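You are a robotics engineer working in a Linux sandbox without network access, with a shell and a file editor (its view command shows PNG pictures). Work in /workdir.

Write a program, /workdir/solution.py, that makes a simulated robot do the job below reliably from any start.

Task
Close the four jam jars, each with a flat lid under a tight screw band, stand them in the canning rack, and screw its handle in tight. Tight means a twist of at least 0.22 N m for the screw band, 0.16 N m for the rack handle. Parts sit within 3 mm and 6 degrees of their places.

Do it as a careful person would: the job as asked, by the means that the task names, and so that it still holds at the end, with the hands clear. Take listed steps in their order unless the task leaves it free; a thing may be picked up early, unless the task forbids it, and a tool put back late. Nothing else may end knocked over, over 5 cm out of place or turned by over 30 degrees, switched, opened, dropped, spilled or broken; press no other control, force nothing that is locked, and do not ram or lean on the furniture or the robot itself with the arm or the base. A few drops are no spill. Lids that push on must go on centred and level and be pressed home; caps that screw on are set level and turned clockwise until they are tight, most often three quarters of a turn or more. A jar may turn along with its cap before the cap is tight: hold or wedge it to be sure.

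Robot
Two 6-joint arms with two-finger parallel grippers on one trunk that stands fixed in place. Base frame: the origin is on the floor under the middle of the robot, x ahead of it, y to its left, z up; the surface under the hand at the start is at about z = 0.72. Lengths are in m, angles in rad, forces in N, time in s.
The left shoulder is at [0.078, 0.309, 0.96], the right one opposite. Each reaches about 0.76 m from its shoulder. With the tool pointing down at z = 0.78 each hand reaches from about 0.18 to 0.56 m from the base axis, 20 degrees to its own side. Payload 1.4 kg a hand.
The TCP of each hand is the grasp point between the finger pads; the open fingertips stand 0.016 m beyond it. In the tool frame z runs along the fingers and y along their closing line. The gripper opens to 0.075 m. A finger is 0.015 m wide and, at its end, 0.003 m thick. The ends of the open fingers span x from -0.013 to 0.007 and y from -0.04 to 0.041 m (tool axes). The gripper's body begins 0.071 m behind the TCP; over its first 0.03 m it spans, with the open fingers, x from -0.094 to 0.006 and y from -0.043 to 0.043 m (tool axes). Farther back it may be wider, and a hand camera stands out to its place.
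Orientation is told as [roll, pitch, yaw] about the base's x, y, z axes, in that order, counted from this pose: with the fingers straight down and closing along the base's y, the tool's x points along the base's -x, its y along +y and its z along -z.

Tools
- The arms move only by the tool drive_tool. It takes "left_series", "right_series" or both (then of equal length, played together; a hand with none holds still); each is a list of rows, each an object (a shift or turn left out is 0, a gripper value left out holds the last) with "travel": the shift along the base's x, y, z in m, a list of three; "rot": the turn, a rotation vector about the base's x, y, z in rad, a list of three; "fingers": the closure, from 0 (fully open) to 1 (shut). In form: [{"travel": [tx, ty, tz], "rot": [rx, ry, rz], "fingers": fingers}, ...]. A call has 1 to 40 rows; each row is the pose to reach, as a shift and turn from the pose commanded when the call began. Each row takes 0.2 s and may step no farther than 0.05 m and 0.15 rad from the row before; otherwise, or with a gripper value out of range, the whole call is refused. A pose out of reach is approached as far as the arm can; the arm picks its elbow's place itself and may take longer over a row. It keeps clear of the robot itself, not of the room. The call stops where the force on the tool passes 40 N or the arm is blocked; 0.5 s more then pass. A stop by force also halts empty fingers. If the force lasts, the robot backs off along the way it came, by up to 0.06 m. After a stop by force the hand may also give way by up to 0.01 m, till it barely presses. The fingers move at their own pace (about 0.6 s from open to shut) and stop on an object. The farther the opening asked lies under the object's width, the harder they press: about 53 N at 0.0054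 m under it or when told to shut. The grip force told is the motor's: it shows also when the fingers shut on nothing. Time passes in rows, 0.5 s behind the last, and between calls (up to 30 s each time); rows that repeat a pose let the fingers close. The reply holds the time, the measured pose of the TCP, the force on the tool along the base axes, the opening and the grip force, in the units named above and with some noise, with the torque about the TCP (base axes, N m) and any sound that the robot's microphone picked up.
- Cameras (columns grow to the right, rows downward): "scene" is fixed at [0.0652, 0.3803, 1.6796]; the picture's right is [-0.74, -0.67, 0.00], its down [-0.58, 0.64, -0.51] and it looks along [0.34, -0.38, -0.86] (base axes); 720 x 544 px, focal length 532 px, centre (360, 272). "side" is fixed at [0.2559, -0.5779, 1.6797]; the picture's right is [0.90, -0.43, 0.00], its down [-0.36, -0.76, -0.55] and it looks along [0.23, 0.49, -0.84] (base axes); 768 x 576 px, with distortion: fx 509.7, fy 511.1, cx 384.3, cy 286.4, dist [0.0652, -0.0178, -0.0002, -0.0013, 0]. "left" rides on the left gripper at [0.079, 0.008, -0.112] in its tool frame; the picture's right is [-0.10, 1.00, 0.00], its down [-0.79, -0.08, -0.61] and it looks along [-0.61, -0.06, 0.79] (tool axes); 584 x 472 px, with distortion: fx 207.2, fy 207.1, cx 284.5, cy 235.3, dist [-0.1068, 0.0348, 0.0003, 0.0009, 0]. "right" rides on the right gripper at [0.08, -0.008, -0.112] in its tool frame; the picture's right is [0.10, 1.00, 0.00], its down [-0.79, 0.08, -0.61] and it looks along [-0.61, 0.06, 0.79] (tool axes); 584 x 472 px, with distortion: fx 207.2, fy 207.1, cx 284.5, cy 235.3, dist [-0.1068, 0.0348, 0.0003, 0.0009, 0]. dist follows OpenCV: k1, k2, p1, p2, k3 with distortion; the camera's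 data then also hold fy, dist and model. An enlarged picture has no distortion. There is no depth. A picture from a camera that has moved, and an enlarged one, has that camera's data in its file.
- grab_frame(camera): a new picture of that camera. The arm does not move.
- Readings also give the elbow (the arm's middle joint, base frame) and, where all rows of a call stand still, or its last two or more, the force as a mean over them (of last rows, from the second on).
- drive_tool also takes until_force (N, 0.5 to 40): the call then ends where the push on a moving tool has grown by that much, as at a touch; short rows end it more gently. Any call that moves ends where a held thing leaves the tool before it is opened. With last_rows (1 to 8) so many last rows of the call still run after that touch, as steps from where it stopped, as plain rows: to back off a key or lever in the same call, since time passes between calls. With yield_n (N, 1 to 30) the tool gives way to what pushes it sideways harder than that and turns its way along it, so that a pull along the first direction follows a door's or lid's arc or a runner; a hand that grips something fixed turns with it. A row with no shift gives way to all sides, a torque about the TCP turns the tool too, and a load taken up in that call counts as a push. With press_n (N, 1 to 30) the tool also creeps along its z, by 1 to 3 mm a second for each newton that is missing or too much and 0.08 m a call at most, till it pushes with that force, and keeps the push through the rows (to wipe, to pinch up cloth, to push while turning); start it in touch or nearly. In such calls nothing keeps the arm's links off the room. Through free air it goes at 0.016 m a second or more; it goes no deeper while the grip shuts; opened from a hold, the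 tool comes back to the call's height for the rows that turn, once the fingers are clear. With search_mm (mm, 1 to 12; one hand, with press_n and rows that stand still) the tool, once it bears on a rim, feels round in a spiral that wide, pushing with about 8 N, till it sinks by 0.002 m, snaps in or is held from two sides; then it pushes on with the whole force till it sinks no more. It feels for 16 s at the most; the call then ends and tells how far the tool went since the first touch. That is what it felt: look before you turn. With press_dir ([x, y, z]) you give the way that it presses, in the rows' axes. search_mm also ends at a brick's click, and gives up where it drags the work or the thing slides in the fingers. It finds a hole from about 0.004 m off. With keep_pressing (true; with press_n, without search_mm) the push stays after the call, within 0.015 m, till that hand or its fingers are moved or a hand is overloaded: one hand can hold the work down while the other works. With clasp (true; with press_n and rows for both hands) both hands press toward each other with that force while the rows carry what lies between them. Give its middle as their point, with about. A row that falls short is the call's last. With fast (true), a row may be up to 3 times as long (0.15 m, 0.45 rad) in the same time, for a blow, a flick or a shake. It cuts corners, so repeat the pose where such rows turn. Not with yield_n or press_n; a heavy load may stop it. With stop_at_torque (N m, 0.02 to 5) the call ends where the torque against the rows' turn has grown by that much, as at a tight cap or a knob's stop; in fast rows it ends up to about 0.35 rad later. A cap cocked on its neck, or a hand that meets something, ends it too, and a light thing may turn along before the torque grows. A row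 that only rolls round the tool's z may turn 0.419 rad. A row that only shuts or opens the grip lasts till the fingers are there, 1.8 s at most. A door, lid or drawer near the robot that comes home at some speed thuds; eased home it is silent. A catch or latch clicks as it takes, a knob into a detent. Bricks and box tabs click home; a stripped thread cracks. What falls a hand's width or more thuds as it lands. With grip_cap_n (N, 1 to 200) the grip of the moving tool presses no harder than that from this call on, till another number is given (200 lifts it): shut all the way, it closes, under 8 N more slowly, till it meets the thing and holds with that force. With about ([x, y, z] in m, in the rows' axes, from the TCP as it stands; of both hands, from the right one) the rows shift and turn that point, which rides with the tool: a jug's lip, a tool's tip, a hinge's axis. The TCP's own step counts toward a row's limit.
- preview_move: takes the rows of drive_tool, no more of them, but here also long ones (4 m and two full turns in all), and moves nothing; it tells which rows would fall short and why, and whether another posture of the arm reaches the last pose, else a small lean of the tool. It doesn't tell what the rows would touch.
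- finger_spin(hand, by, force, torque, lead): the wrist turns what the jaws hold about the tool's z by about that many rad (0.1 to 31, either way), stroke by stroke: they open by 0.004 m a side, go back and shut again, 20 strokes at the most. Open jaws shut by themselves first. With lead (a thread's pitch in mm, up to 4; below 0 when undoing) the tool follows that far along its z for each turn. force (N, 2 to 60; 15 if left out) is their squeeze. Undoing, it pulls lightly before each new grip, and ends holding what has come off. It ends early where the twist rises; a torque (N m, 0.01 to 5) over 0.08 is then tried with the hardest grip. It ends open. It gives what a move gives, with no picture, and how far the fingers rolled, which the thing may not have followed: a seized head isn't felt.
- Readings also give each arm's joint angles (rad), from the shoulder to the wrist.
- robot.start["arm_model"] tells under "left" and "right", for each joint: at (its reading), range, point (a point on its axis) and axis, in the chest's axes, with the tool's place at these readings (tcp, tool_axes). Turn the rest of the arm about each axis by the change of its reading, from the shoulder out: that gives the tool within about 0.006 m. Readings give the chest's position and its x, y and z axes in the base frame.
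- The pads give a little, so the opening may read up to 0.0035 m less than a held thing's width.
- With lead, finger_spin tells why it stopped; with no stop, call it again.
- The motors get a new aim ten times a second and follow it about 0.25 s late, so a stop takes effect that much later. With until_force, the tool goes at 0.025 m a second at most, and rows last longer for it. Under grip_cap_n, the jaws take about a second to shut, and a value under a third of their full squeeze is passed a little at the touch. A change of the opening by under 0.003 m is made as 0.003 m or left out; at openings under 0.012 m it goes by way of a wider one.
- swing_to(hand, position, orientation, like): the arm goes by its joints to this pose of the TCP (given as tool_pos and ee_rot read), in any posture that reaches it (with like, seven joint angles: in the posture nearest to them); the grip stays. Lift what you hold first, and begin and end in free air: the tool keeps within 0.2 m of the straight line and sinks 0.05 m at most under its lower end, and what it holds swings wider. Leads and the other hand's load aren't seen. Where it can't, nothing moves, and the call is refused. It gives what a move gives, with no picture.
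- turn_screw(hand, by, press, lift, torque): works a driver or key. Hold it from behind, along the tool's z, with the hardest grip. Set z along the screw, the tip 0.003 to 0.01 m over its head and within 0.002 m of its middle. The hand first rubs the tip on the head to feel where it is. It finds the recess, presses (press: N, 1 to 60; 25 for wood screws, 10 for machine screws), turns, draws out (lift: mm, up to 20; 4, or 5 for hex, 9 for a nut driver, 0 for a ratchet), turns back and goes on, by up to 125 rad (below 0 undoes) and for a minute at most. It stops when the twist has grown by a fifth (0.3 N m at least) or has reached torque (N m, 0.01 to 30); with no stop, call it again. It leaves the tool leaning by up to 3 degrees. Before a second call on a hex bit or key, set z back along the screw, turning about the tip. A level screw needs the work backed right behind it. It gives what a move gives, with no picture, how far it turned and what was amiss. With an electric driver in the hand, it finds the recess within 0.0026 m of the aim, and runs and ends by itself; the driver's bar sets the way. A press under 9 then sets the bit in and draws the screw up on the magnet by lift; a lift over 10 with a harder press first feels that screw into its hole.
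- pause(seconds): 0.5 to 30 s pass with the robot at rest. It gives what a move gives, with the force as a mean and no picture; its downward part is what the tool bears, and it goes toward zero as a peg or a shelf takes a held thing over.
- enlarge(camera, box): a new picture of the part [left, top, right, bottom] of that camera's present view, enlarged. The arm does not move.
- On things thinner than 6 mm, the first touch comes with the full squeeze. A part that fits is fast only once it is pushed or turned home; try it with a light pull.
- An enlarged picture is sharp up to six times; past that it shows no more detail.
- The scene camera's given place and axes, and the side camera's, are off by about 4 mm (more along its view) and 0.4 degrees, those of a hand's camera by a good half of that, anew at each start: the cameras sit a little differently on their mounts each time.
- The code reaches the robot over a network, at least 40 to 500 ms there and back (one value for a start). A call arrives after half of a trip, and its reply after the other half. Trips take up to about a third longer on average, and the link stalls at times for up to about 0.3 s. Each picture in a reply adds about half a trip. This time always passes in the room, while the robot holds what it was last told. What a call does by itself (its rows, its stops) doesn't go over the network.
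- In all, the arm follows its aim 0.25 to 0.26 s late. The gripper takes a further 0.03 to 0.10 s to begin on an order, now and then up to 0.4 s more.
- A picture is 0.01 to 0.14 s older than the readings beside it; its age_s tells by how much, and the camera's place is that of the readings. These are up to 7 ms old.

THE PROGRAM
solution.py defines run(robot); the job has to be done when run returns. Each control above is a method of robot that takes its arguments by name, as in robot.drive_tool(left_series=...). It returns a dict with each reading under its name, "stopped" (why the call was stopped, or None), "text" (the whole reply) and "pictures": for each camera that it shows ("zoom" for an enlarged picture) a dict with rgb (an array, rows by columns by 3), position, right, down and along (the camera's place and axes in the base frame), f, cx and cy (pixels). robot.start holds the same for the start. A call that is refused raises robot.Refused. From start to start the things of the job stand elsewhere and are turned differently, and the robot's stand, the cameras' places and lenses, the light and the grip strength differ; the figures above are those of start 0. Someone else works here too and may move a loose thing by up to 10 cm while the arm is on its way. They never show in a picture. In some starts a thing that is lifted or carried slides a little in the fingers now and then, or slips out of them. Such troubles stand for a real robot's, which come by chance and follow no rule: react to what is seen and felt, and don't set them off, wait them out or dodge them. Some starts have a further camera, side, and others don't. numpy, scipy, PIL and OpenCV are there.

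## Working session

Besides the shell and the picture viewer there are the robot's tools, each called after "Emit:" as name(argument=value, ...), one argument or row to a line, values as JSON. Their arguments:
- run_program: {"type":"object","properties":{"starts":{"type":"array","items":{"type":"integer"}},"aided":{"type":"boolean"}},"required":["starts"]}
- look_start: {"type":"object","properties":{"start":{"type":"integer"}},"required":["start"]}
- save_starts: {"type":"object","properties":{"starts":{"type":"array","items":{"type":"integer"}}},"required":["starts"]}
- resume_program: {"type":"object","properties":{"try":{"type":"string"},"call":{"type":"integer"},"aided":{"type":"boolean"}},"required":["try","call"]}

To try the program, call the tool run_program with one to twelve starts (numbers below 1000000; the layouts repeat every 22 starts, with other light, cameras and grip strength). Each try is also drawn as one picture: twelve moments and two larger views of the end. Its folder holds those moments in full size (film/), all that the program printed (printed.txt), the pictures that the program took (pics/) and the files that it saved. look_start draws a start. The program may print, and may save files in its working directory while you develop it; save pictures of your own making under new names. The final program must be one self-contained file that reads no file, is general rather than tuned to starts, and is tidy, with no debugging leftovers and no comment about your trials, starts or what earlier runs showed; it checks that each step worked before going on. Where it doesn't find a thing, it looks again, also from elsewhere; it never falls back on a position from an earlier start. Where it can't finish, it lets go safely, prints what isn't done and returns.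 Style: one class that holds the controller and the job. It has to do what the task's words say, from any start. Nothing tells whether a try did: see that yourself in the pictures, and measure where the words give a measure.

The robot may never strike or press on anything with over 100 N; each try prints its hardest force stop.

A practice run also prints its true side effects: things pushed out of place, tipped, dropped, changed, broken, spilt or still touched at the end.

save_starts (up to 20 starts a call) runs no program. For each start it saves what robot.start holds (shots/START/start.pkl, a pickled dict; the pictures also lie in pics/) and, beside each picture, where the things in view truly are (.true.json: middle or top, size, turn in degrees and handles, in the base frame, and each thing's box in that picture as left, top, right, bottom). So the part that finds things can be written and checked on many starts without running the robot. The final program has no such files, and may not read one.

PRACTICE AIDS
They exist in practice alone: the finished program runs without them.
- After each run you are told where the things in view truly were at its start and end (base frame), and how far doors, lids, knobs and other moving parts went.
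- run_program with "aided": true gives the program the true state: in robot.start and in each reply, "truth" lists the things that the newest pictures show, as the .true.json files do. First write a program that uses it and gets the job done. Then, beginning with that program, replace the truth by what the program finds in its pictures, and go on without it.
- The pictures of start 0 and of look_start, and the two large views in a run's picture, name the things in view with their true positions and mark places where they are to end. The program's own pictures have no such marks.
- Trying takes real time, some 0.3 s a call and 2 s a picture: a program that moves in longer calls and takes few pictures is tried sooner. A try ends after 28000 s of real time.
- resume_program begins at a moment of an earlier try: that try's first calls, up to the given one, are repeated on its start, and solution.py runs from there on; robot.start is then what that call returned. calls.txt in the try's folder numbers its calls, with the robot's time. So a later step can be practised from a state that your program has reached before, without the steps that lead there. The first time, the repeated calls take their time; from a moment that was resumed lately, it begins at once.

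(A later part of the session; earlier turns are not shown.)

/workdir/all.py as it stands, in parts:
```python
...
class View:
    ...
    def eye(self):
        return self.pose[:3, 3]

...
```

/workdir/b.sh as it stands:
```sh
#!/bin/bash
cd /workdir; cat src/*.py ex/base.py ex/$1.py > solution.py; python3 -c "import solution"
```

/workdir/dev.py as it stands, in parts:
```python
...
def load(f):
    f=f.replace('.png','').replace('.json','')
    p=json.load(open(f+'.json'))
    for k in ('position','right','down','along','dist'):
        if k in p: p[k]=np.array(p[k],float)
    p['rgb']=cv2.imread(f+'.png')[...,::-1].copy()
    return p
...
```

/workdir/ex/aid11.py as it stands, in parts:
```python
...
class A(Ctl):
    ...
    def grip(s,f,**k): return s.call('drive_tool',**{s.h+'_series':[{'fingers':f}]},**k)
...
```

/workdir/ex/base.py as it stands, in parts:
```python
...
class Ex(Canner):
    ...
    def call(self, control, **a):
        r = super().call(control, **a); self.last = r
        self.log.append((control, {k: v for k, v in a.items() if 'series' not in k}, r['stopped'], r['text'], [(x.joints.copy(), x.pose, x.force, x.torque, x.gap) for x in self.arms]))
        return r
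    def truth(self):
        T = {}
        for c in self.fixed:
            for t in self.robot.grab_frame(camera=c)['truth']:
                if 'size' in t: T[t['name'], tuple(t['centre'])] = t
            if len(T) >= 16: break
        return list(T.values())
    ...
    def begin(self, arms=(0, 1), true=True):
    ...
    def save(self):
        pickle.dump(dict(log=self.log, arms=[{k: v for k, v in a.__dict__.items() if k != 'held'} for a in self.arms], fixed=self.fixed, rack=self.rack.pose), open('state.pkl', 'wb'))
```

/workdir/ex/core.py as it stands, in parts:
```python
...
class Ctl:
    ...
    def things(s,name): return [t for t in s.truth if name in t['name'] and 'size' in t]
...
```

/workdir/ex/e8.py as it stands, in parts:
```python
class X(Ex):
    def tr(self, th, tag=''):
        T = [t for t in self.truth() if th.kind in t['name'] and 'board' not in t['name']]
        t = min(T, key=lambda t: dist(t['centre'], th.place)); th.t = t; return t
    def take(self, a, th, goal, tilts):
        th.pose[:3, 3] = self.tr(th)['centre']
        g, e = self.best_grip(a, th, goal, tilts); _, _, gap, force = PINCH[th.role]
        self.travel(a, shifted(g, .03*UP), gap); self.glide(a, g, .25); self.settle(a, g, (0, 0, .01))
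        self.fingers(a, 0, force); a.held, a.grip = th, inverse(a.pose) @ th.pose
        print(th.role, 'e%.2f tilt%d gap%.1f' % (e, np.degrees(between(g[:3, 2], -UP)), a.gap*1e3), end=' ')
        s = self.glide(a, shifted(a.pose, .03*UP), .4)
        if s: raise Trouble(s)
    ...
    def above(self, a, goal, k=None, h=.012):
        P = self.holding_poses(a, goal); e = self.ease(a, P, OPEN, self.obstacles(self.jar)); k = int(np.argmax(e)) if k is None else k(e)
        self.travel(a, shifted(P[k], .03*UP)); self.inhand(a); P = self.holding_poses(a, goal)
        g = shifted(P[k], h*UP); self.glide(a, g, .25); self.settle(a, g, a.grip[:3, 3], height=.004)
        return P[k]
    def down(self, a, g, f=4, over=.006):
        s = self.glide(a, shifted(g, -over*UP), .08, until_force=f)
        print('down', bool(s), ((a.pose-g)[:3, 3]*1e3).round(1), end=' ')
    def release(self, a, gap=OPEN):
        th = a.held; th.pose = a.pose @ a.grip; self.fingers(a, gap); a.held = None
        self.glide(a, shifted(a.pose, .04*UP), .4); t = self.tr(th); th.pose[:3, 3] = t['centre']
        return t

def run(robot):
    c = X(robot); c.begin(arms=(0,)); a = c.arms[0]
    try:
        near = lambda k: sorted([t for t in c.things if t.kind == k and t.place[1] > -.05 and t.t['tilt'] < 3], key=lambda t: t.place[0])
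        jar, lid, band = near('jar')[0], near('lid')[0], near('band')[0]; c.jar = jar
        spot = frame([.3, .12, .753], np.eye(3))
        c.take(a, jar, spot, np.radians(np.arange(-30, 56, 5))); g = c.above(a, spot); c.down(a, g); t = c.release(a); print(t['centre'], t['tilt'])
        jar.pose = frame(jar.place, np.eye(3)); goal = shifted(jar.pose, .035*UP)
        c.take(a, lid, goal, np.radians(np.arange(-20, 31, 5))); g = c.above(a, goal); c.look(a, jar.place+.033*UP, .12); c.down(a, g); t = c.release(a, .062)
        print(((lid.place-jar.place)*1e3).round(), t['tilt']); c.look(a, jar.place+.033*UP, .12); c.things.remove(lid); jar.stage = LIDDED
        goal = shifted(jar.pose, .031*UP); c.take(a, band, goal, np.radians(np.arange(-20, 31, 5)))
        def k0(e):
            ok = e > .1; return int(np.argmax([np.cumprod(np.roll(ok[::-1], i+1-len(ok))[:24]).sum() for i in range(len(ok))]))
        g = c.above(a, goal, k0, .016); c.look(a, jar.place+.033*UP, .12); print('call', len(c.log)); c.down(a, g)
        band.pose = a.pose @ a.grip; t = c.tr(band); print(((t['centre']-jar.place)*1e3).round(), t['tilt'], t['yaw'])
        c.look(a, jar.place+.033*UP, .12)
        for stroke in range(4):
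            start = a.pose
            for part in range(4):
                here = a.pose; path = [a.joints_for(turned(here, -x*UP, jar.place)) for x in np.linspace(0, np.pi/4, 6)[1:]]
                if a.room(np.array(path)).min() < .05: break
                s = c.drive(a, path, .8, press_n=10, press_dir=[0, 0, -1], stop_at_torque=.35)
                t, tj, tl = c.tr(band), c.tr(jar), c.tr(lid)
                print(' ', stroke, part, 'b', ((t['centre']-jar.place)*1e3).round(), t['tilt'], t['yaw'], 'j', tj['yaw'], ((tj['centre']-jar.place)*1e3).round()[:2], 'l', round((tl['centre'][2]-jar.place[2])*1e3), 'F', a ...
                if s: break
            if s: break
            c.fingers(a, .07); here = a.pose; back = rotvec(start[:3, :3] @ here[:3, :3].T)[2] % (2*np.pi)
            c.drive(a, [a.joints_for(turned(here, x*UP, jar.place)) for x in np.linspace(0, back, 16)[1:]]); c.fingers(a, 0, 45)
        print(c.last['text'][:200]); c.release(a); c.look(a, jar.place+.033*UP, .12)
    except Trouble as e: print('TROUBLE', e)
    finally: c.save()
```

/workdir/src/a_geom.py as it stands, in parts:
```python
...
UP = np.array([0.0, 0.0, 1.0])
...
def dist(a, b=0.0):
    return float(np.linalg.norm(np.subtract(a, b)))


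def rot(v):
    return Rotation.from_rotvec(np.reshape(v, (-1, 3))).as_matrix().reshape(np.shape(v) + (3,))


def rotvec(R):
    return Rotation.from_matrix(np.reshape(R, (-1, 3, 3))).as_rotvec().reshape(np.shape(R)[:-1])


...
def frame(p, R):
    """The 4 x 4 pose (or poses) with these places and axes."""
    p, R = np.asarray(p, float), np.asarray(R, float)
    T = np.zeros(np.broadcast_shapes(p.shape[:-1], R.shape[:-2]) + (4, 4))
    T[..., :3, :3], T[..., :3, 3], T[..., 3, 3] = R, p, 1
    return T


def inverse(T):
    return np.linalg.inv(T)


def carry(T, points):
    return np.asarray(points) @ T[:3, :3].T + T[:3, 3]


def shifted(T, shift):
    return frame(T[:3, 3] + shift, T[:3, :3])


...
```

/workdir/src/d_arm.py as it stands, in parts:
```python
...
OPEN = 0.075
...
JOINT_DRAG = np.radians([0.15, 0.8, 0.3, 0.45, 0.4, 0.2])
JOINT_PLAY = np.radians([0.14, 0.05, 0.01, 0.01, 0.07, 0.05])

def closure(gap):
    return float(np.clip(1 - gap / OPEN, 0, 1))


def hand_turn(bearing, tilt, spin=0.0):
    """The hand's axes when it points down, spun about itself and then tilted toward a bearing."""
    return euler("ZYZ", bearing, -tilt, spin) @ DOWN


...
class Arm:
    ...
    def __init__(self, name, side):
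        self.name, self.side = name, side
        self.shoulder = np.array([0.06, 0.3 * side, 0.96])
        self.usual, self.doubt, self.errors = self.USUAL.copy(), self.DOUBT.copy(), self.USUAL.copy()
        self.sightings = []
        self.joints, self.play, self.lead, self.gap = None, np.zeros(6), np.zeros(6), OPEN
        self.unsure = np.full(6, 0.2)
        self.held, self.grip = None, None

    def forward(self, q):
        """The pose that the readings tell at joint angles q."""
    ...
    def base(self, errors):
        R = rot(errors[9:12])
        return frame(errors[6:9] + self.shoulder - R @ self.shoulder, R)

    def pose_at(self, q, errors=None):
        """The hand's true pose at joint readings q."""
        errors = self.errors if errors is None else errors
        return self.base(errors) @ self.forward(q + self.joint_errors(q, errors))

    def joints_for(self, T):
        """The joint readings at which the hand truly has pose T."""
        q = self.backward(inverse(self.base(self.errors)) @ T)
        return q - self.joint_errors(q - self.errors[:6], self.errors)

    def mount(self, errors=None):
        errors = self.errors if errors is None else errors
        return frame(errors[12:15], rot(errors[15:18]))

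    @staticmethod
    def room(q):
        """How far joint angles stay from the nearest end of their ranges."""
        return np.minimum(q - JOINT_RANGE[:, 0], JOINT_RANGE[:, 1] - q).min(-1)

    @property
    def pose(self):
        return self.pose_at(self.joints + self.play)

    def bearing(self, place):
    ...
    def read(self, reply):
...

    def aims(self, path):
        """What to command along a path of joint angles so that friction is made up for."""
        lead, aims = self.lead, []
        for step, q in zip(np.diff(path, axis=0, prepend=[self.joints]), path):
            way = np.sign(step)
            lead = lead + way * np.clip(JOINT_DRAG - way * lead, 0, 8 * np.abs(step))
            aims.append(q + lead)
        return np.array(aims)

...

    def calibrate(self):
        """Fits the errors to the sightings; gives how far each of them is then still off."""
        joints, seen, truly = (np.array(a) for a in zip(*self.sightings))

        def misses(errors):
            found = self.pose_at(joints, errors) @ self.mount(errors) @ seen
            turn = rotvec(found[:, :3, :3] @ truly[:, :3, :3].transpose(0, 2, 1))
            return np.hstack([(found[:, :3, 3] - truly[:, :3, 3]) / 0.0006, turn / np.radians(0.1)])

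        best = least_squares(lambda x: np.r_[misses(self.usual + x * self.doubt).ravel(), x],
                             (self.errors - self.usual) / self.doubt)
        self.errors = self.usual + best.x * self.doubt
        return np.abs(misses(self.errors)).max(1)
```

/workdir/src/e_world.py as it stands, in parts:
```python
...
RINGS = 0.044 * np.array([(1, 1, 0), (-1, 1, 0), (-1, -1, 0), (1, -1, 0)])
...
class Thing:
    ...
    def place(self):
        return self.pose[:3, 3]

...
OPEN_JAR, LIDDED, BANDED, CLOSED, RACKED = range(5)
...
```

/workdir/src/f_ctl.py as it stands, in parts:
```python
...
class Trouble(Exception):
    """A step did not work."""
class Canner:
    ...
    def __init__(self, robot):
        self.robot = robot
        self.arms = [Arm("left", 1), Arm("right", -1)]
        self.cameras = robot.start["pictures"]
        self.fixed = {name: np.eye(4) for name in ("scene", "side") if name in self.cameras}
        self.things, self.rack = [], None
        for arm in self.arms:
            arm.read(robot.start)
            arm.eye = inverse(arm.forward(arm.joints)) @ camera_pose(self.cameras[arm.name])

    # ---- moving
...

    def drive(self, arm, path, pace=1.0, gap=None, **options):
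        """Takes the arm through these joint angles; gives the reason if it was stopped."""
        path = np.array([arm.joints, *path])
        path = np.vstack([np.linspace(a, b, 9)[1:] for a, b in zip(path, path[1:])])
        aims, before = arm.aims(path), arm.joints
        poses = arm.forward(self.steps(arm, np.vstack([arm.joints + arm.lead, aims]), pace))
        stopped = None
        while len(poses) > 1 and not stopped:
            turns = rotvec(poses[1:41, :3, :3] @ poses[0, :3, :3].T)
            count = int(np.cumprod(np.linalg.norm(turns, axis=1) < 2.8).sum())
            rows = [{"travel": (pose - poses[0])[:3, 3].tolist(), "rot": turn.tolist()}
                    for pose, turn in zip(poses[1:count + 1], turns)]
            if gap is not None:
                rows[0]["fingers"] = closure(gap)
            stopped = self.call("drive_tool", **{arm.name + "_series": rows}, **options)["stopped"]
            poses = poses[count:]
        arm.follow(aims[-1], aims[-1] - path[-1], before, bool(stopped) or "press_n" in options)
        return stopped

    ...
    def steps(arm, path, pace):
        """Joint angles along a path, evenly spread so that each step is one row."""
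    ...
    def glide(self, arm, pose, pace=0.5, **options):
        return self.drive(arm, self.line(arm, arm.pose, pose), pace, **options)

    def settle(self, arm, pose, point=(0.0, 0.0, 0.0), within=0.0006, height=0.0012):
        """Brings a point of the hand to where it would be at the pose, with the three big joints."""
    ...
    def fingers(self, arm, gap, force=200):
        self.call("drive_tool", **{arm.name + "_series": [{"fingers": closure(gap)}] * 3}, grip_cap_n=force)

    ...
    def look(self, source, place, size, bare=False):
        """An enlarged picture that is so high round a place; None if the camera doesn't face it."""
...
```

```bash
cd /workdir && sed -n 75,100p runs/012_start0/calls.txt | cut -c1-220; ls runs/012_start0 runs/012_start0/pics | head -40
```

```text
75 118.2 s grab_frame
76 118.3 s grab_frame
77 118.4 s enlarge
78 118.5 s grab_frame
79 118.6 s grab_frame
80 121.4 s drive_tool
81 123.3 s drive_tool
82 124.1 s drive_tool
83 124.9 s drive_tool
84 125.7 s drive_tool
85 127.9 s drive_tool
86 129.6 s drive_tool
87 133.4 s drive_tool
88 133.5 s grab_frame
89 133.6 s grab_frame
90 135.4 s drive_tool
91 135.5 s enlarge
92 137.1 s drive_tool
93 137.1 s grab_frame
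94 137.2 s grab_frame
95 137.3 s enlarge
96 140.4 s drive_tool
97 140.4 s grab_frame
98 140.5 s grab_frame
99 140.7 s grab_frame
100 140.8 s grab_frame
runs/012_start0:
calls.txt
film
film.png
pics
printed.txt
solution.py
state.pkl

runs/012_start0/pics:
000_left.json
000_left.png
000_right.json
000_right.png
000_scene.json
000_scene.png
000_side.json
000_side.png
004_zoom.json
004_zoom.png
005_zoom.json
005_zoom.png
006_zoom.json
006_zoom.png
007_zoom.json
007_zoom.png
008_scene.json
008_scene.png
009_side.json
009_side.png
012_zoom.json
012_zoom.png
013_zoom.json
013_zoom.png
015_zoom.json
015_zoom.png
016_zoom.json
016_zoom.png
020_zoom.json
020_zoom.png
```

```bash
cd /workdir && python3 - <<'E'
import pickle,numpy as np
L=pickle.load(open('runs/012_start0/state.pkl','rb'))['log']
print(L[55][3]); print(); print(L[56][3][:400])
E
```

```text
clock: 137.1
left_tool_pos: [0.2989, 0.1093, 0.8059]
left_ee_rot: [-0.042, 0.007, 1.014]
left_ft_force: [1.4, -0.3, 0.0]
left_ft_torque: [0.03, -0.01, 0.03]
left_finger_gap: 0.0557
left_gripper_force: 26.0
left_joint angles: [0.524, 0.321, 0.0, 2.203, 0.578, 1.562, 1.539]
left_elbow: [0.149, 0.2481, 1.211]
right_tool_pos: [0.1557, -0.5498, 0.9469]
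right_ee_rot: [-0.017, 0.018, -1.201]
right_ft_force: [1.1, -0.1, -0.5]
right_ft_torque: [-0.01, -0.02, 0.0]
right_finger_gap: 0.075
right_gripper_force: 0.0
right_joint angles: [-1.196, 0.173, 0.0, 1.772, 1.215, 1.588, 0.007]
right_elbow: [0.0842, -0.3612, 1.2199]
left joints allow a turn about the tool's z of: [3.84, -0.349]
chest position: [-0.0, 0.0, 0.96]
chest axes: [[1.0, 0.0, 0.0], [0.0, 1.0, 0.0], [0.0, 0.0, 1.0]]
stopped in row 5 (left hand): the force on the tool changed by as much as was asked; the commanded pose now lies on the row's line, as far along as the tool got

clock: 140.4
left_tool_pos: [0.2983, 0.1109, 0.7976]
left_ee_rot: [-0.032, -0.006, 0.241]
left_ft_force: [-0.7, 0.0, 10.1]
left_ft_torque: [0.27, 0.02, 0.02]
left_finger_gap: 0.0557
left_gripper_force: 25.7
left_joint angles: [0.557, 0.44, 0.0, 2.063, 0.613, 1.552, 0.798]
left_elbow: [0.172, 0.2301, 1.1987]
right_tool_pos: [0.1557, -0.5498, 0.9469]
right_ee_rot: [-0.017, 0.018, -1.201]
right_ft_fo
```

```bash
cd /workdir
python3 - <<'E'
s=open('src/f_ctl.py').read()
a=s.index("    def drive(self"); b=s.index("    @staticmethod\n    def steps")
s=s[:a]+'''    def drive(self, arm, path, pace=1.0, gap=None, push=0.0, **options):
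        """Takes the arm through these joint angles, pushing down so hard; tells why if it was stopped."""
        path = np.array([arm.joints, *path])
        path = np.vstack([np.linspace(a, b, 9)[1:] for a, b in zip(path, path[1:])])
        before, leads, bends = arm.joints, arm.leads(path), arm.bends(path, push)
        aims = self.steps(arm, np.vstack([arm.command, path + leads + bends]), pace)
        stopped = None
        while len(aims) > 1 and not stopped:
            poses = arm.forward(aims[:41])
            turns = rotvec(poses[1:, :3, :3] @ poses[0, :3, :3].T)
            count = int(np.cumprod(np.linalg.norm(turns, axis=1) < 2.8).sum())
            rows = [{"travel": (pose - poses[0])[:3, 3].tolist(), "rot": turn.tolist()}
                    for pose, turn in zip(poses[1:count + 1], turns)]
            if gap is not None:
                rows[0]["fingers"] = closure(gap)
            stopped = self.call("drive_tool", **{arm.name + "_series": rows}, **options)["stopped"]
            arm.command = arm.halted_at(aims[:count + 1]) if stopped else aims[count]
            aims = aims[count:]
        arm.bend = arm.bends(arm.joints, push)
        if not (push or stopped):
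            arm.trim(leads[-1], np.abs(arm.joints - before) > 3 * JOINT_DRAG)
        return stopped

'''+s[b:]
s=s.replace('''            arm.read(robot.start)
''','''            arm.read(robot.start)
            arm.command = arm.joints
''')
open('src/f_ctl.py','w').write(s)
s=open('src/d_arm.py').read()
a=s.index("    def aims(self"); b=s.index("    def calibrate(self)")
s=s[:a]+'''    def leads(self, path):
        """How far the command has to be ahead along a path of joint angles to make up for friction."""
        lead, leads = np.clip(self.command - self.joints - self.bend, -2 * JOINT_DRAG, 2 * JOINT_DRAG), []
        for step in np.diff(path, axis=0, prepend=[self.joints]):
            way = np.sign(step)
            lead = lead + way * np.clip(JOINT_DRAG - way * lead, 0, 8 * np.abs(step))
            leads.append(lead)
        return np.array(leads)

    def bends(self, q, push):
        """How far the command has to be ahead of the soft joints for the fingertips to push down."""
        if not push:
            return np.zeros_like(q)
        heights = self.pose_at(q[..., None, :] + 1e-4 * np.eye(7, 6))[..., 2, :] @ [0, 0, 0.01, 1]
        return -push * (heights[..., :6] - heights[..., 6:]) / 1e-4 / JOINT_STIFFNESS

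    def halted_at(self, aims):
        """The command after a stop: it stays on its way, as far along as the hand got."""
        aims = np.vstack([np.linspace(a, b, 20) for a, b in zip(aims, aims[1:])])
        poses, here = self.forward(aims), self.forward(self.joints + self.bend)
        self.unsure = np.ones(6)
        return aims[np.argmin(np.linalg.norm((poses - here)[:, :3] * [0.03, 0.03, 0.03, 1], axis=(1, 2)))]

    def trim(self, lead, sliding):
        """Corrects the tracked command after a free move, in which friction alone held the joints back."""
        lagging = np.clip(self.command - self.joints, -2 * JOINT_DRAG, 2 * JOINT_DRAG)
        self.command = self.joints + lagging + sliding * self.unsure * (lead - lagging)
        self.unsure = np.where(sliding, self.unsure / (1 + self.unsure), self.unsure)

'''+s[b:]
s=s.replace('''        self.joints, self.play, self.lead, self.gap = None, np.zeros(6), np.zeros(6), OPEN
        self.unsure = np.full(6, 0.2)
''','''        self.joints, self.play, self.gap = None, np.zeros(6), OPEN
        self.command, self.bend, self.unsure = None, np.zeros(6), np.full(6, 0.2)
''').replace('''JOINT_PLAY =''','''JOINT_STIFFNESS = np.array([80.0, 80.0, 80.0, 10.0, 10.0, 10.0])
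JOINT_PLAY =''')
open('src/d_arm.py','w').write(s)
s=open('ex/base.py').read()
s=s.replace("x.torque, x.gap) for","x.torque, x.gap, x.command) for")
open('ex/base.py','w').write(s)
s=open('ex/e8.py').read()
a=s.index("def run(robot)")
open('ex/base.py','a').write(s[:a])
open('ex/e9.py','w').write('''
def run(robot):
    c = X(robot); c.begin(arms=(0,)); a = c.arms[0]; K = []
    def drive(path, pace, **o):
        s = c.drive(a, path, pace, **o); K.append((a.joints, a.command, a.force, a.torque, s, o.get('push'))); return s
    try:
        near = lambda k: sorted([t for t in c.things if t.kind == k and t.place[1] > -.05 and t.t['tilt'] < 3], key=lambda t: t.place[0])
        jar, lid, band = near('jar')[0], near('lid')[0], near('band')[0]; c.jar = jar
        spot = frame([.3, .14, .753], np.eye(3))
        c.take(a, jar, spot, np.radians(np.arange(-30, 56, 5))); g = c.above(a, spot); c.down(a, g); t = c.release(a); print(t['centre'], t['tilt'])
        jar.pose = frame(jar.place, np.eye(3)); goal = shifted(jar.pose, .035*UP)
        c.take(a, lid, goal, np.radians(np.arange(-20, 31, 5))); g = c.above(a, goal); c.look(a, jar.place+.033*UP, .12); c.down(a, g); t = c.release(a, .062)
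        print(((lid.place-jar.place)*1e3).round(), t['tilt']); c.look(a, jar.place+.033*UP, .12); c.things.remove(lid); jar.stage = LIDDED
        goal = shifted(jar.pose, .040*UP); c.take(a, band, goal, np.radians(np.arange(-20, 31, 5)))
        def k0(e):
            ok = e > .1; return int(np.argmax([np.cumprod(np.roll(ok[::-1], i+1-len(ok))[:24]).sum() for i in range(len(ok))]))
        g = c.above(a, goal, k0, .010); c.look(a, jar.place+.033*UP, .12); c.down(a, g)
        def show(tag, s):
            band.pose = a.pose @ a.grip; t, tj = c.tr(band), c.tr(jar)
            print(tag, 'b', ((t['centre']-jar.place)*1e3).round(), t['tilt'], t['yaw'], 'j', tj['yaw'], 'F', a.force.round(), 'T', a.torque[2], 'd6 %.1f' % np.degrees(a.command-a.joints)[5], (s or '')[:30]); jar.pose[:3, 3] = tj['centre']
            if dist(jar.place, spot[:3, 3]) > .02: raise Trouble('drift')
        show('touch', ''); c.look(a, jar.place+.033*UP, .12); R0 = g[:3, :3]
        def at(x): return a.joints_for(frame(np.r_[jar.place[:2], a.pose[2, 3]+(a.pose[:3, :3] @ a.grip[:3, 3])[2]]-rot(-x*UP) @ R0 @ a.grip[:3, 3], rot(-x*UP) @ R0))
        def turn(x0, x1, **o): return drive([at(x) for x in np.linspace(x0, x1, 2+int(abs(x1-x0)/.15))], .8, **o)
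        s = drive([a.joints], .3, push=6); show('push', s); x = 0; tight = False
        for stroke in range(4):
            F = 8 if stroke == 0 else 22
            s = drive([a.joints], .5, push=F)
            for part in range(3):
                s = turn(part*np.pi/3, (part+1)*np.pi/3, push=F, stop_at_torque=.35); show('%d.%d' % (stroke, part), s)
                if s: tight = True; break
            if tight: print(c.last['text'].split('\\n')[-1])
            x = rotvec(R0 @ a.pose[:3, :3].T)[2]; x = (x+1) % (2*np.pi)-1
            drive([a.joints], .5); c.fingers(a, .07); R0 = hand_turn(np.arctan2(g[1, 1], g[0, 1])-np.pi/2, 0); a.grip = inverse(frame(jar.place+(band.t['centre'][2]-jar.place[2]+.011)*UP, R0)) @ frame(np.r_[jar.place[:2], band.t['centre'][2]], np.eye(3))
            z = band.t['centre'][2]; pose = lambda x: frame(np.r_[jar.place[:2], z]-rot(-x*UP) @ R0 @ a.grip[:3, 3], rot(-x*UP) @ R0)
            drive([a.joints_for(pose(u)) for u in np.linspace(x, 0, 20)], 1); c.settle(a, pose(0)); c.fingers(a, 0, 45)
            if tight: break
        c.look(a, jar.place+.033*UP, .12); x = 0
        for F in (6, 12, 18, 24, 30):
            drive([a.joints], .5, push=F); show('F%d' % F, ''); s = turn(x, x+.4, push=F); x += .4; show('  turn', s)
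        drive([a.joints], .5); c.release(a); c.look(a, jar.place+.033*UP, .12)
        print([l for e in c.log for l in e[3].split('\\n') if 'sound' in l or 'heard' in l])
    except Trouble as e: print('TROUBLE', e)
    finally: c.save(); pickle.dump(K, open('K.pkl', 'wb'))
''')
E
./b.sh e9; python3 mock.py 0 2>&1 | cut -c1-150 | tail -22
```

```text
== mock 0
jar e1.05 tilt14 gap56.0 moved [-1.1  0.5  0.2] t 0 down False [ 0.4  0.3 -5.7] [np.float64(0.3), np.float64(0.141), np.float64(0.747)] 0
lid e0.70 tilt0 gap50.0 moved [-1.4 -1.8  0.2] t 0 down False [-0.1 -0.4 -5.8] [ 1.  1. 29.] 0
band e0.40 tilt0 gap57.0 moved [-0.4 -1.9  0.2] t 0 down False [-0.1 -0.4 -5.8] touch b [ 1.  1. 34.] 0 22.0 j -4.0 F [0. 0. 0.] T 0.0 d6 0.0 
push b [-3.  4. 26.] 0 22.0 j -4.0 F [0. 0. 0.] T 0.0 d6 0.0 
0.0 b [ 0. -1. 14.] 0 22.0 j -4.0 F [0. 0. 0.] T 0.0 d6 -0.2 
0.1 b [-8.  0.  4.] 0 22.0 j -4.0 F [0. 0. 0.] T 0.0 d6 -0.2 
0.2 b [-16.   7.  -7.] 0 22.0 j -4.0 F [0. 0. 0.] T 0.0 d6 -0.2 
1.0 b [-11.   5.  -3.] 0 22.0 j -4.0 F [0. 0. 0.] T 0.0 d6 -0.2 
TROUBLE drift
calls 64 clock 91
```

Emit:
run_program(
  starts=[0,7],
  aided=true,
)

```text
start 0: the program ran to its end; ended at 279 s after 250 calls; force stops 0; side effects: none; picture: runs/013_start0/film.png
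truly, at the start (base frame, m): canning rack middle [0.492, -0.06, 0.737], turned -177.0 degrees; strawberry jam jar middle [0.679, 0.146, 0.769], turned -15.0 degrees; flat lid middle [0.555, 0.155, 0.747], turned -89.0 degrees; strawberry jam jar middle [0.576, 0.321, 0.769], turned -4.0 degrees; flat lid middle [0.554, 0.235, 0.747], turned -89.0 degrees; strawberry jam jar middle [0.634, -0.426, 0.769], turned -111.0 degrees; flat lid middle [0.577, -0.314, 0.747], turned -106.0 degrees; strawberry jam jar middle [0.475, -0.223, 0.769], turned -42.0 degrees; flat lid middle [0.554, -0.391, 0.747], turned -106.0 degrees; screw band middle [0.459, 0.136, 0.743], turned -18.0 degrees; screw band middle [0.432, 0.314, 0.743], turned 22.0 degrees; screw band middle [0.442, -0.467, 0.743], turned -46.0 degrees; screw band middle [0.432, -0.308, 0.741], turned -45.0 degrees; rack handle middle [0.602, -0.472, 0.749], turned 75.0 degrees; jam jar board middle [0.56, -0.388, 0.733], turned -106.0 degrees; jam jar board middle [0.559, 0.23, 0.732], turned -89.0 degrees
truly, at the end (base frame, m): canning rack middle [0.492, -0.06, 0.737], turned -177.0 degrees; strawberry jam jar middle [0.679, 0.146, 0.769], turned -15.0 degrees; flat lid middle [0.555, 0.155, 0.747], turned -89.0 degrees; strawberry jam jar middle [0.301, 0.144, 0.753], turned 18.0 degrees; flat lid middle [0.301, 0.145, 0.786], turned -148.0 degrees; strawberry jam jar middle [0.634, -0.426, 0.769], turned -111.0 degrees; flat lid middle [0.577, -0.314, 0.747], turned -106.0 degrees; strawberry jam jar middle [0.475, -0.223, 0.769], turned -42.0 degrees; flat lid middle [0.554, -0.391, 0.747], turned -106.0 degrees; screw band middle [0.459, 0.136, 0.743], turned -18.0 degrees; screw band middle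 [0.301, 0.144, 0.783], turned -106.0 degrees; screw band middle [0.442, -0.467, 0.743], turned -46.0 degrees; screw band middle [0.432, -0.308, 0.741], turned -45.0 degrees; rack handle middle [0.602, -0.472, 0.749], turned 75.0 degrees; jam jar board middle [0.559, 0.23, 0.732], turned -89.0 degrees
rack err [ 1.8 -3.   0. ] 0.4 left True 8 1.8 
jar e1.06 tilt14 gap55.0 moved [0.9 1.  1.2] t 1 down True [-0.7  0.1  1.4] [0.299, 0.14, 0.753] 0
lid e0.95 tilt0 gap49.1 moved [-1.9 -0.4 -0.3] t 0 down True [0.1 0.1 8.1] [ 0. -1. 33.] 0
band e1.07 tilt0 gap55.7 moved [-0.1 -0.6  0.4] t 0 down True [ 0.1  0.2 -3.6] touch b [ 0.  0. 36.] 0 1.0 j 30.0 F [-0. -0.  2.] T -0.01 d6 -0.2 
push b [ 0.  0. 36.] 0 1.0 j 30.0 F [ 1. -1.  6.] T 0.02 d6 -0.1 
0.0 b [-1.  0. 36.] 0 -58.0 j 29.0 F [-1.  0.  7.] T 0.04 d6 -0.6 
0.1 b [ 0.  0. 35.] 0 -118.0 j 28.0 F [ 0. -0.  7.] T 0.0 d6 -0.2 
0.2 b [ 0.  0. 34.] 0 -178.0 j 27.0 F [ 1. -1.  9.] T 0.1 d6 0.0 
1.0 b [ 0.  0. 33.] 0 124.0 j 27.0 F [-0.  1. 21.] T 0.04 d6 -0.8 
1.1 b [ 0.  0. 32.] 0 63.0 j 27.0 F [-0.  0. 20.] T 0.04 d6 -0.7 
1.2 b [ 0.  0. 31.] 0 3.0 j 26.0 F [ 2. -0. 16.] T 0.09 d6 -0.7 
2.0 b [-2. -1. 31.] 0 -56.0 j 26.0 F [-0. -0. 18.] T 0.03 d6 -1.1 
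2.1 b [ 0.  2. 30.] 0 -115.0 j 7.0 F [-1.  0. 17.] T 0.13 d6 -1.7 
2.2 b [ 1.  2. 30.] 0 -175.0 j -53.0 F [ 0. -1. 19.] T 0.14 d6 -1.5 
3.0 b [ 0. -1. 30.] 0 127.0 j -111.0 F [ 1.  2. 24.] T 0.26 d6 -1.6 
3.1 b [-3.  6. 30.] 0 67.0 j -170.0 F [ 1.  0. 20.] T 0.2 d6 -1.8 
3.2 b [-2.  0. 30.] 0 7.0 j 130.0 F [ 1. -0. 18.] T 0.11 d6 -1.9 
F6 b [-1.  1. 30.] 0 7.0 j 129.0 F [ 2. -1.  4.] T -0.01 d6 -0.4 
  turn b [ 3.  0. 30.] 0 -15.0 j 108.0 F [-1. -0.  6.] T 0.04 d6 -1.3 
F12 b [ 0.  0. 30.] 0 -15.0 j 107.0 F [ 0.  1. 14.] T 0.01 d6 -0.4 
  turn b [ 4.  0. 30.] 0 -38.0 j 85.0 F [-0.  1. 13.] T 0.12 d6 -1.5 
F18 b [ 0.  0. 30.] 0 -38.0 j 85.0 F [-0.  1. 18.] T 0.08 d6 -0.3 
  turn b [ 1.  0. 30.] 0 -60.0 j 63.0 F [-0.  1. 16.] T 0.17 d6 -2.4 
F24 b [ 0.  0. 30.] 0 -60.0 j 63.0 F [-0.  2. 24.] T 0.04 d6 -0.4 
  turn b [ 0.  0. 30.] 0 -83.0 j 40.0 F [ 0.  1. 24.] T 0.26 d6 -2.7 
F30 b [ 0. -1. 30.] 0 -83.0 j 40.0 F [-2.  1. 30.] T 0.03 d6 -0.3 
  turn b [ 2. -3. 30.] 0 -105.0 j 18.0 F [ 1. -0. 28.] T 0.22 d6 -3.0 
[]

start 7: the program ran to its end; ended at 281 s after 196 calls; force stops 0; side effects: none; picture: runs/013_start7/film.png
truly, at the start (base frame, m): canning rack middle [0.453, -0.067, 0.737], turned -154.0 degrees; strawberry jam jar middle [0.631, 0.117, 0.769], turned 19.0 degrees; flat lid middle [0.558, 0.155, 0.747], turned -90.0 degrees; strawberry jam jar middle [0.652, 0.295, 0.769], turned 98.0 degrees; flat lid middle [0.558, 0.235, 0.747], turned -90.0 degrees; strawberry jam jar middle [0.659, -0.457, 0.769], turned -21.0 degrees; flat lid middle [0.558, -0.275, 0.747], turned -90.0 degrees; strawberry jam jar middle [0.671, -0.36, 0.769], turned 11.0 degrees; flat lid middle [0.558, -0.355, 0.747], turned -90.0 degrees; screw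 band middle [0.42, 0.113, 0.738], turned -8.0 degrees; screw band middle [0.572, 0.321, 0.743], turned -82.0 degrees; screw band middle [0.475, -0.275, 0.743], turned -90.0 degrees; screw band middle [0.452, -0.455, 0.743], turned 151.0 degrees; rack handle middle [0.589, -0.494, 0.74], turned -48.0 degrees; jam jar board middle [0.563, 0.23, 0.732], turned -90.0 degrees; jam jar board middle [0.563, -0.35, 0.733], turned -90.0 degrees
truly, at the end (base frame, m): canning rack middle [0.453, -0.067, 0.737], turned -154.0 degrees; strawberry jam jar middle [0.283, 0.144, 0.753], turned 102.0 degrees; flat lid middle [0.283, 0.145, 0.786], turned -56.0 degrees; strawberry jam jar middle [0.629, 0.239, 0.769], turned 98.0 degrees; flat lid middle [0.558, 0.235, 0.747], turned -90.0 degrees; strawberry jam jar middle [0.659, -0.457, 0.769], turned -21.0 degrees; flat lid middle [0.558, -0.275, 0.747], turned -90.0 degrees; strawberry jam jar middle [0.671, -0.36, 0.769], turned 11.0 degrees; flat lid middle [0.558, -0.355, 0.747], turned -90.0 degrees; screw band middle [0.42, 0.113, 0.738], turned -8.0 degrees; screw band middle [0.283, 0.144, 0.783], turned -114.0 degrees; screw band middle [0.475, -0.275, 0.743], turned -90.0 degrees; screw band middle [0.452, -0.455, 0.743], turned 151.0 degrees; rack handle middle [0.589, -0.494, 0.74], turned -48.0 degrees; jam jar board middle [0.563, 0.23, 0.732], turned -90.0 degrees
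rack err [ 1.3 -1.5  0. ] -0.0 left True 8 1.4 
jar e1.06 tilt35 gap54.8 moved [-1.7  0.6  0.5] t 1 down True [1.2 0.8 0.7] [0.301, 0.141, 0.753] 0
lid e0.95 tilt15 gap48.7 moved [0.5 1.2 0.6] t 0 down True [-0.2  0.5  4.3] [ 1. -3. 33.] 0
band e1.07 tilt15 gap55.4 moved [1.1 1.5 0.7] t 0 down True [-0.9  0.9  2. ] touch b [-2.  1. 42.] 0 0.0 j -61.0 F [-1. -1.  0.] T -0.02 d6 -0.3 
push b [-3.  4. 42.] 0 0.0 j -61.0 F [-0.  0.  5.] T 0.0 d6 -0.2 
0.0 b [ 2.  3. 42.] 0 -60.0 j -61.0 F [ 2. -1.  6.] T 0.01 d6 -0.5 
0.1 b [ 1.  1. 42.] 1 -120.0 j -62.0 F [ 1. -1.  5.] T 0.01 d6 -0.5 
0.2 b [ 1. -1. 42.] 0 -180.0 j -62.0 F [-1. -1.  8.] T 0.03 d6 -0.6 
1.0 b [ 0.  0. 35.] 0 119.0 j -61.0 F [-1.  1. 20.] T 0.07 d6 -1.0 
1.1 b [ 0.  0. 35.] 0 58.0 j -62.0 F [-0.  0. 20.] T 0.05 d6 -1.0 
1.2 b [ 0.  0. 34.] 0 -2.0 j -62.0 F [ 1. -0. 19.] T -0.01 d6 -1.1 
2.0 b [ 0.  0. 33.] 0 -62.0 j -62.0 F [-0.  0. 22.] T 0.09 d6 -0.5 
2.1 b [ 0.  0. 32.] 0 -122.0 j -62.0 F [ 1. -1. 22.] T 0.03 d6 -0.9 
2.2 b [ 0.  0. 31.] 0 178.0 j -62.0 F [ 2.  0. 21.] T 0.04 d6 -1.3 
3.0 b [ 0.  0. 30.] 0 119.0 j -63.0 F [ 0.  0. 23.] T 0.03 d6 -0.9 
3.1 b [-1.  1. 30.] 0 60.0 j -85.0 F [ 1. -1. 22.] T 0.23 d6 -2.2 
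3.2 b [-3.  5. 30.] 0 0.0 j -145.0 F [ 1. -1. 20.] T 0.17 d6 -2.1 
F6 b [ 0.  0. 30.] 0 -1.0 j -146.0 F [ 2. -1.  4.] T -0.01 d6 -0.1 
  turn b [ 0. -1. 30.] 0 -23.0 j -168.0 F [-1.  1.  6.] T 0.05 d6 -1.3 
F12 b [ 0.  0. 30.] 0 -23.0 j -168.0 F [-0.  2. 13.] T 0.04 d6 -0.4 
  turn b [-4. -1. 30.] 0 -46.0 j 169.0 F [ 0. -1. 11.] T 0.1 d6 -1.1 
F18 b [ 0.  0. 30.] 0 -46.0 j 169.0 F [-1.  0. 18.] T 0.03 d6 -0.4 
  turn b [-4.  0. 30.] 0 -68.0 j 147.0 F [-2. -1. 17.] T 0.16 d6 -1.8 
F24 b [ 0.  0. 30.] 0 -68.0 j 147.0 F [-0.  0. 25.] T 0.0 d6 -0.4 
  turn b [-4.  1. 30.] 0 -91.0 j 124.0 F [-1.  2. 26.] T 0.23 d6 -2.2 
F30 b [ 0.  0. 30.] 0 -91.0 j 124.0 F [-0.  1. 29.] T 0.07 d6 -0.6 
  turn b [-3.  2. 30.] 0 -113.0 j 102.0 F [ 1. -1. 29.] T 0.34 d6 -2.9 
[]
```

```bash
cd /workdir
python3 - <<'E'
s=open('ex/base.py').read()
s=s.replace("""        s = self.glide(a, shifted(g, -over*UP), .08, until_force=f)
        print('down', bool(s),""","""        s = self.glide(a, shifted(g, -.002*UP), .1)
        print('down',""")
open('ex/base.py','w').write(s)
open('ex/e10.py','w').write('''
def run(robot):
    c = X(robot); c.begin(arms=(0,)); a = c.arms[0]
    try:
        near = lambda k: sorted([t for t in c.things if t.kind == k and t.place[1] > -.05 and t.t['tilt'] < 3], key=lambda t: t.place[0])
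        jar, lid, band = near('jar')[0], near('lid')[0], near('band')[0]; c.jar = jar; home = jar.place.copy(); bhome = band.place.copy()
        spot = frame([.3, .14, .753], np.eye(3))
        c.take(a, jar, spot, np.radians(np.arange(-30, 56, 5))); g = c.above(a, spot); c.down(a, g); t = c.release(a); print()
        jar.pose = frame(jar.place, np.eye(3)); goal = shifted(jar.pose, .034*UP)
        c.take(a, lid, goal, np.radians(np.arange(-20, 31, 5))); g = c.above(a, goal, h=.006); c.down(a, g); t = c.release(a, .062)
        print(((lid.place-jar.place)*1e3).round(), t['tilt']); c.look(a, jar.place+.033*UP, .12); c.things.remove(lid); jar.stage = LIDDED
        goal = shifted(jar.pose, .037*UP); c.take(a, band, goal, np.radians(np.arange(-20, 31, 5)))
        def k0(e):
            ok = e > .1; return int(np.argmax([np.cumprod(np.roll(ok[::-1], i+1-len(ok))[:24]).sum() for i in range(len(ok))]))
        g = c.above(a, goal, k0, .010); c.down(a, g); S = dict(R=g[:3, :3], x=0, off=a.grip[:3, 3]); c.things.remove(band); print()
        def state():
            T = c.truth(); band.pose[:3, 3] = jar.place+.03*UP; f = lambda th: min([t for t in T if th.kind in t['name'] and 'board' not in t['name']], key=lambda t: dist(t['centre'], th.place))
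            t, tj = f(band), f(jar); jar.pose[:3, 3] = tj['centre']
            return '[z%d r%d j%d F%d T%.2f d%.1f]' % (round((t['centre'][2]-tj['centre'][2])*1e3), (t['yaw']-tj['yaw']) % 360, tj['yaw'], a.force[2], a.torque[2], np.degrees(a.command-a.joints)[5])
        def pose(x, z): return frame(np.r_[jar.place[:2], z]-rot(-x*UP) @ S['R'] @ S['off'], rot(-x*UP) @ S['R'])
        def turn(by, F, pace=.8, **o):
            c.drive(a, [a.joints], .5, push=F); z = carry(a.pose, S['off'])[2]
            s = c.drive(a, [a.joints_for(pose(x, z)) for x in S['x']+np.linspace(0, by, 2+int(abs(by)/.15))], pace, push=F, **o)
            S['x'] += rotvec(pose(S['x']+by/2, z)[:3, :3] @ a.pose[:3, :3].T)[2]+by/2
            if s and 'torque' not in s: print(s[:60])
            return 'STOP' if s else ''
        def regrip():
            c.drive(a, [a.joints], .5); c.fingers(a, .07); z = carry(a.pose, S['off'])[2]
            S.update(R=hand_turn(np.arctan2(g[1, 1], g[0, 1])-np.pi/2, 0), off=np.array([-.001, 0, .011]))
            c.drive(a, [a.joints_for(pose(u, z)) for u in np.linspace(S['x'], 0, 20)], 1); c.settle(a, pose(0, z)); c.fingers(a, 0, 45); S['x'] = 0
        turn(3.0, 12); print(state()); regrip(); turn(3.1, 12); print(state()); regrip()
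        print('run34', turn(.5, 34), state(), 'run8', turn(.5, 8), state()); turn(2.1, 12); print(state()); regrip(); turn(2, 12); print(state()); regrip()
        for th in (.2, .26, .32): print('F34 stop', th, turn(.5, 34, .5, stop_at_torque=th), state()); turn(-.05, 34)
        print('F37', turn(.4, 37, .5), state())
        for F in (10, 18, 26, 34): print('undo', F, turn(-.3, F, .5), state())
        turn(1.4, 20); c.drive(a, [a.joints], .5); c.fingers(a, OPEN); a.held = None; c.glide(a, shifted(a.pose, .04*UP)); state(); jar.stage = CLOSED
        ring = min(carry(c.rack.pose, RINGS), key=lambda p: dist(p, a.shoulder))
        for name, goal in (('board', frame(np.r_[bhome[:2]+[.01, 0], .769], np.eye(3))), ('rack', frame(ring+.033*UP, np.eye(3)))):
            jar.pose = frame(jar.place, np.eye(3)); c.take(a, jar, goal, np.radians(np.arange(-20, 31, 5))); g = c.above(a, shifted(goal, .02*UP), h=.02); g = shifted(g, -.02*UP); c.down(a, g)
            jar.pose = a.pose @ a.grip; S.update(R=g[:3, :3], x=0, off=a.grip[:3, 3]+a.grip[:3, 2]*.03); print(name, state(), ((jar.place-goal[:3, 3])*1e3).round())
            for F in (8, 25): print(F, turn(.25, F, .5), state())
            c.drive(a, [a.joints], .5); c.release(a)
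        print([l for e in c.log for l in e[3].split('\\n') if 'sound' in l or 'heard' in l])
    except Trouble as e: print('TROUBLE', e)
    finally: c.save()
''')
E
./b.sh e10; python3 mock.py 0 2>&1 | cut -c1-150 | tail -5
```

```text
OUT OF REACH [0.48 1.86 0.29 1.19 1.46 1.11]
OUT OF REACH [0.48 1.84 0.34 1.16 1.46 1.11]
OUT OF REACH [0.48 1.81 0.39 1.14 1.46 1.11]
[]
calls 158 clock 265
```

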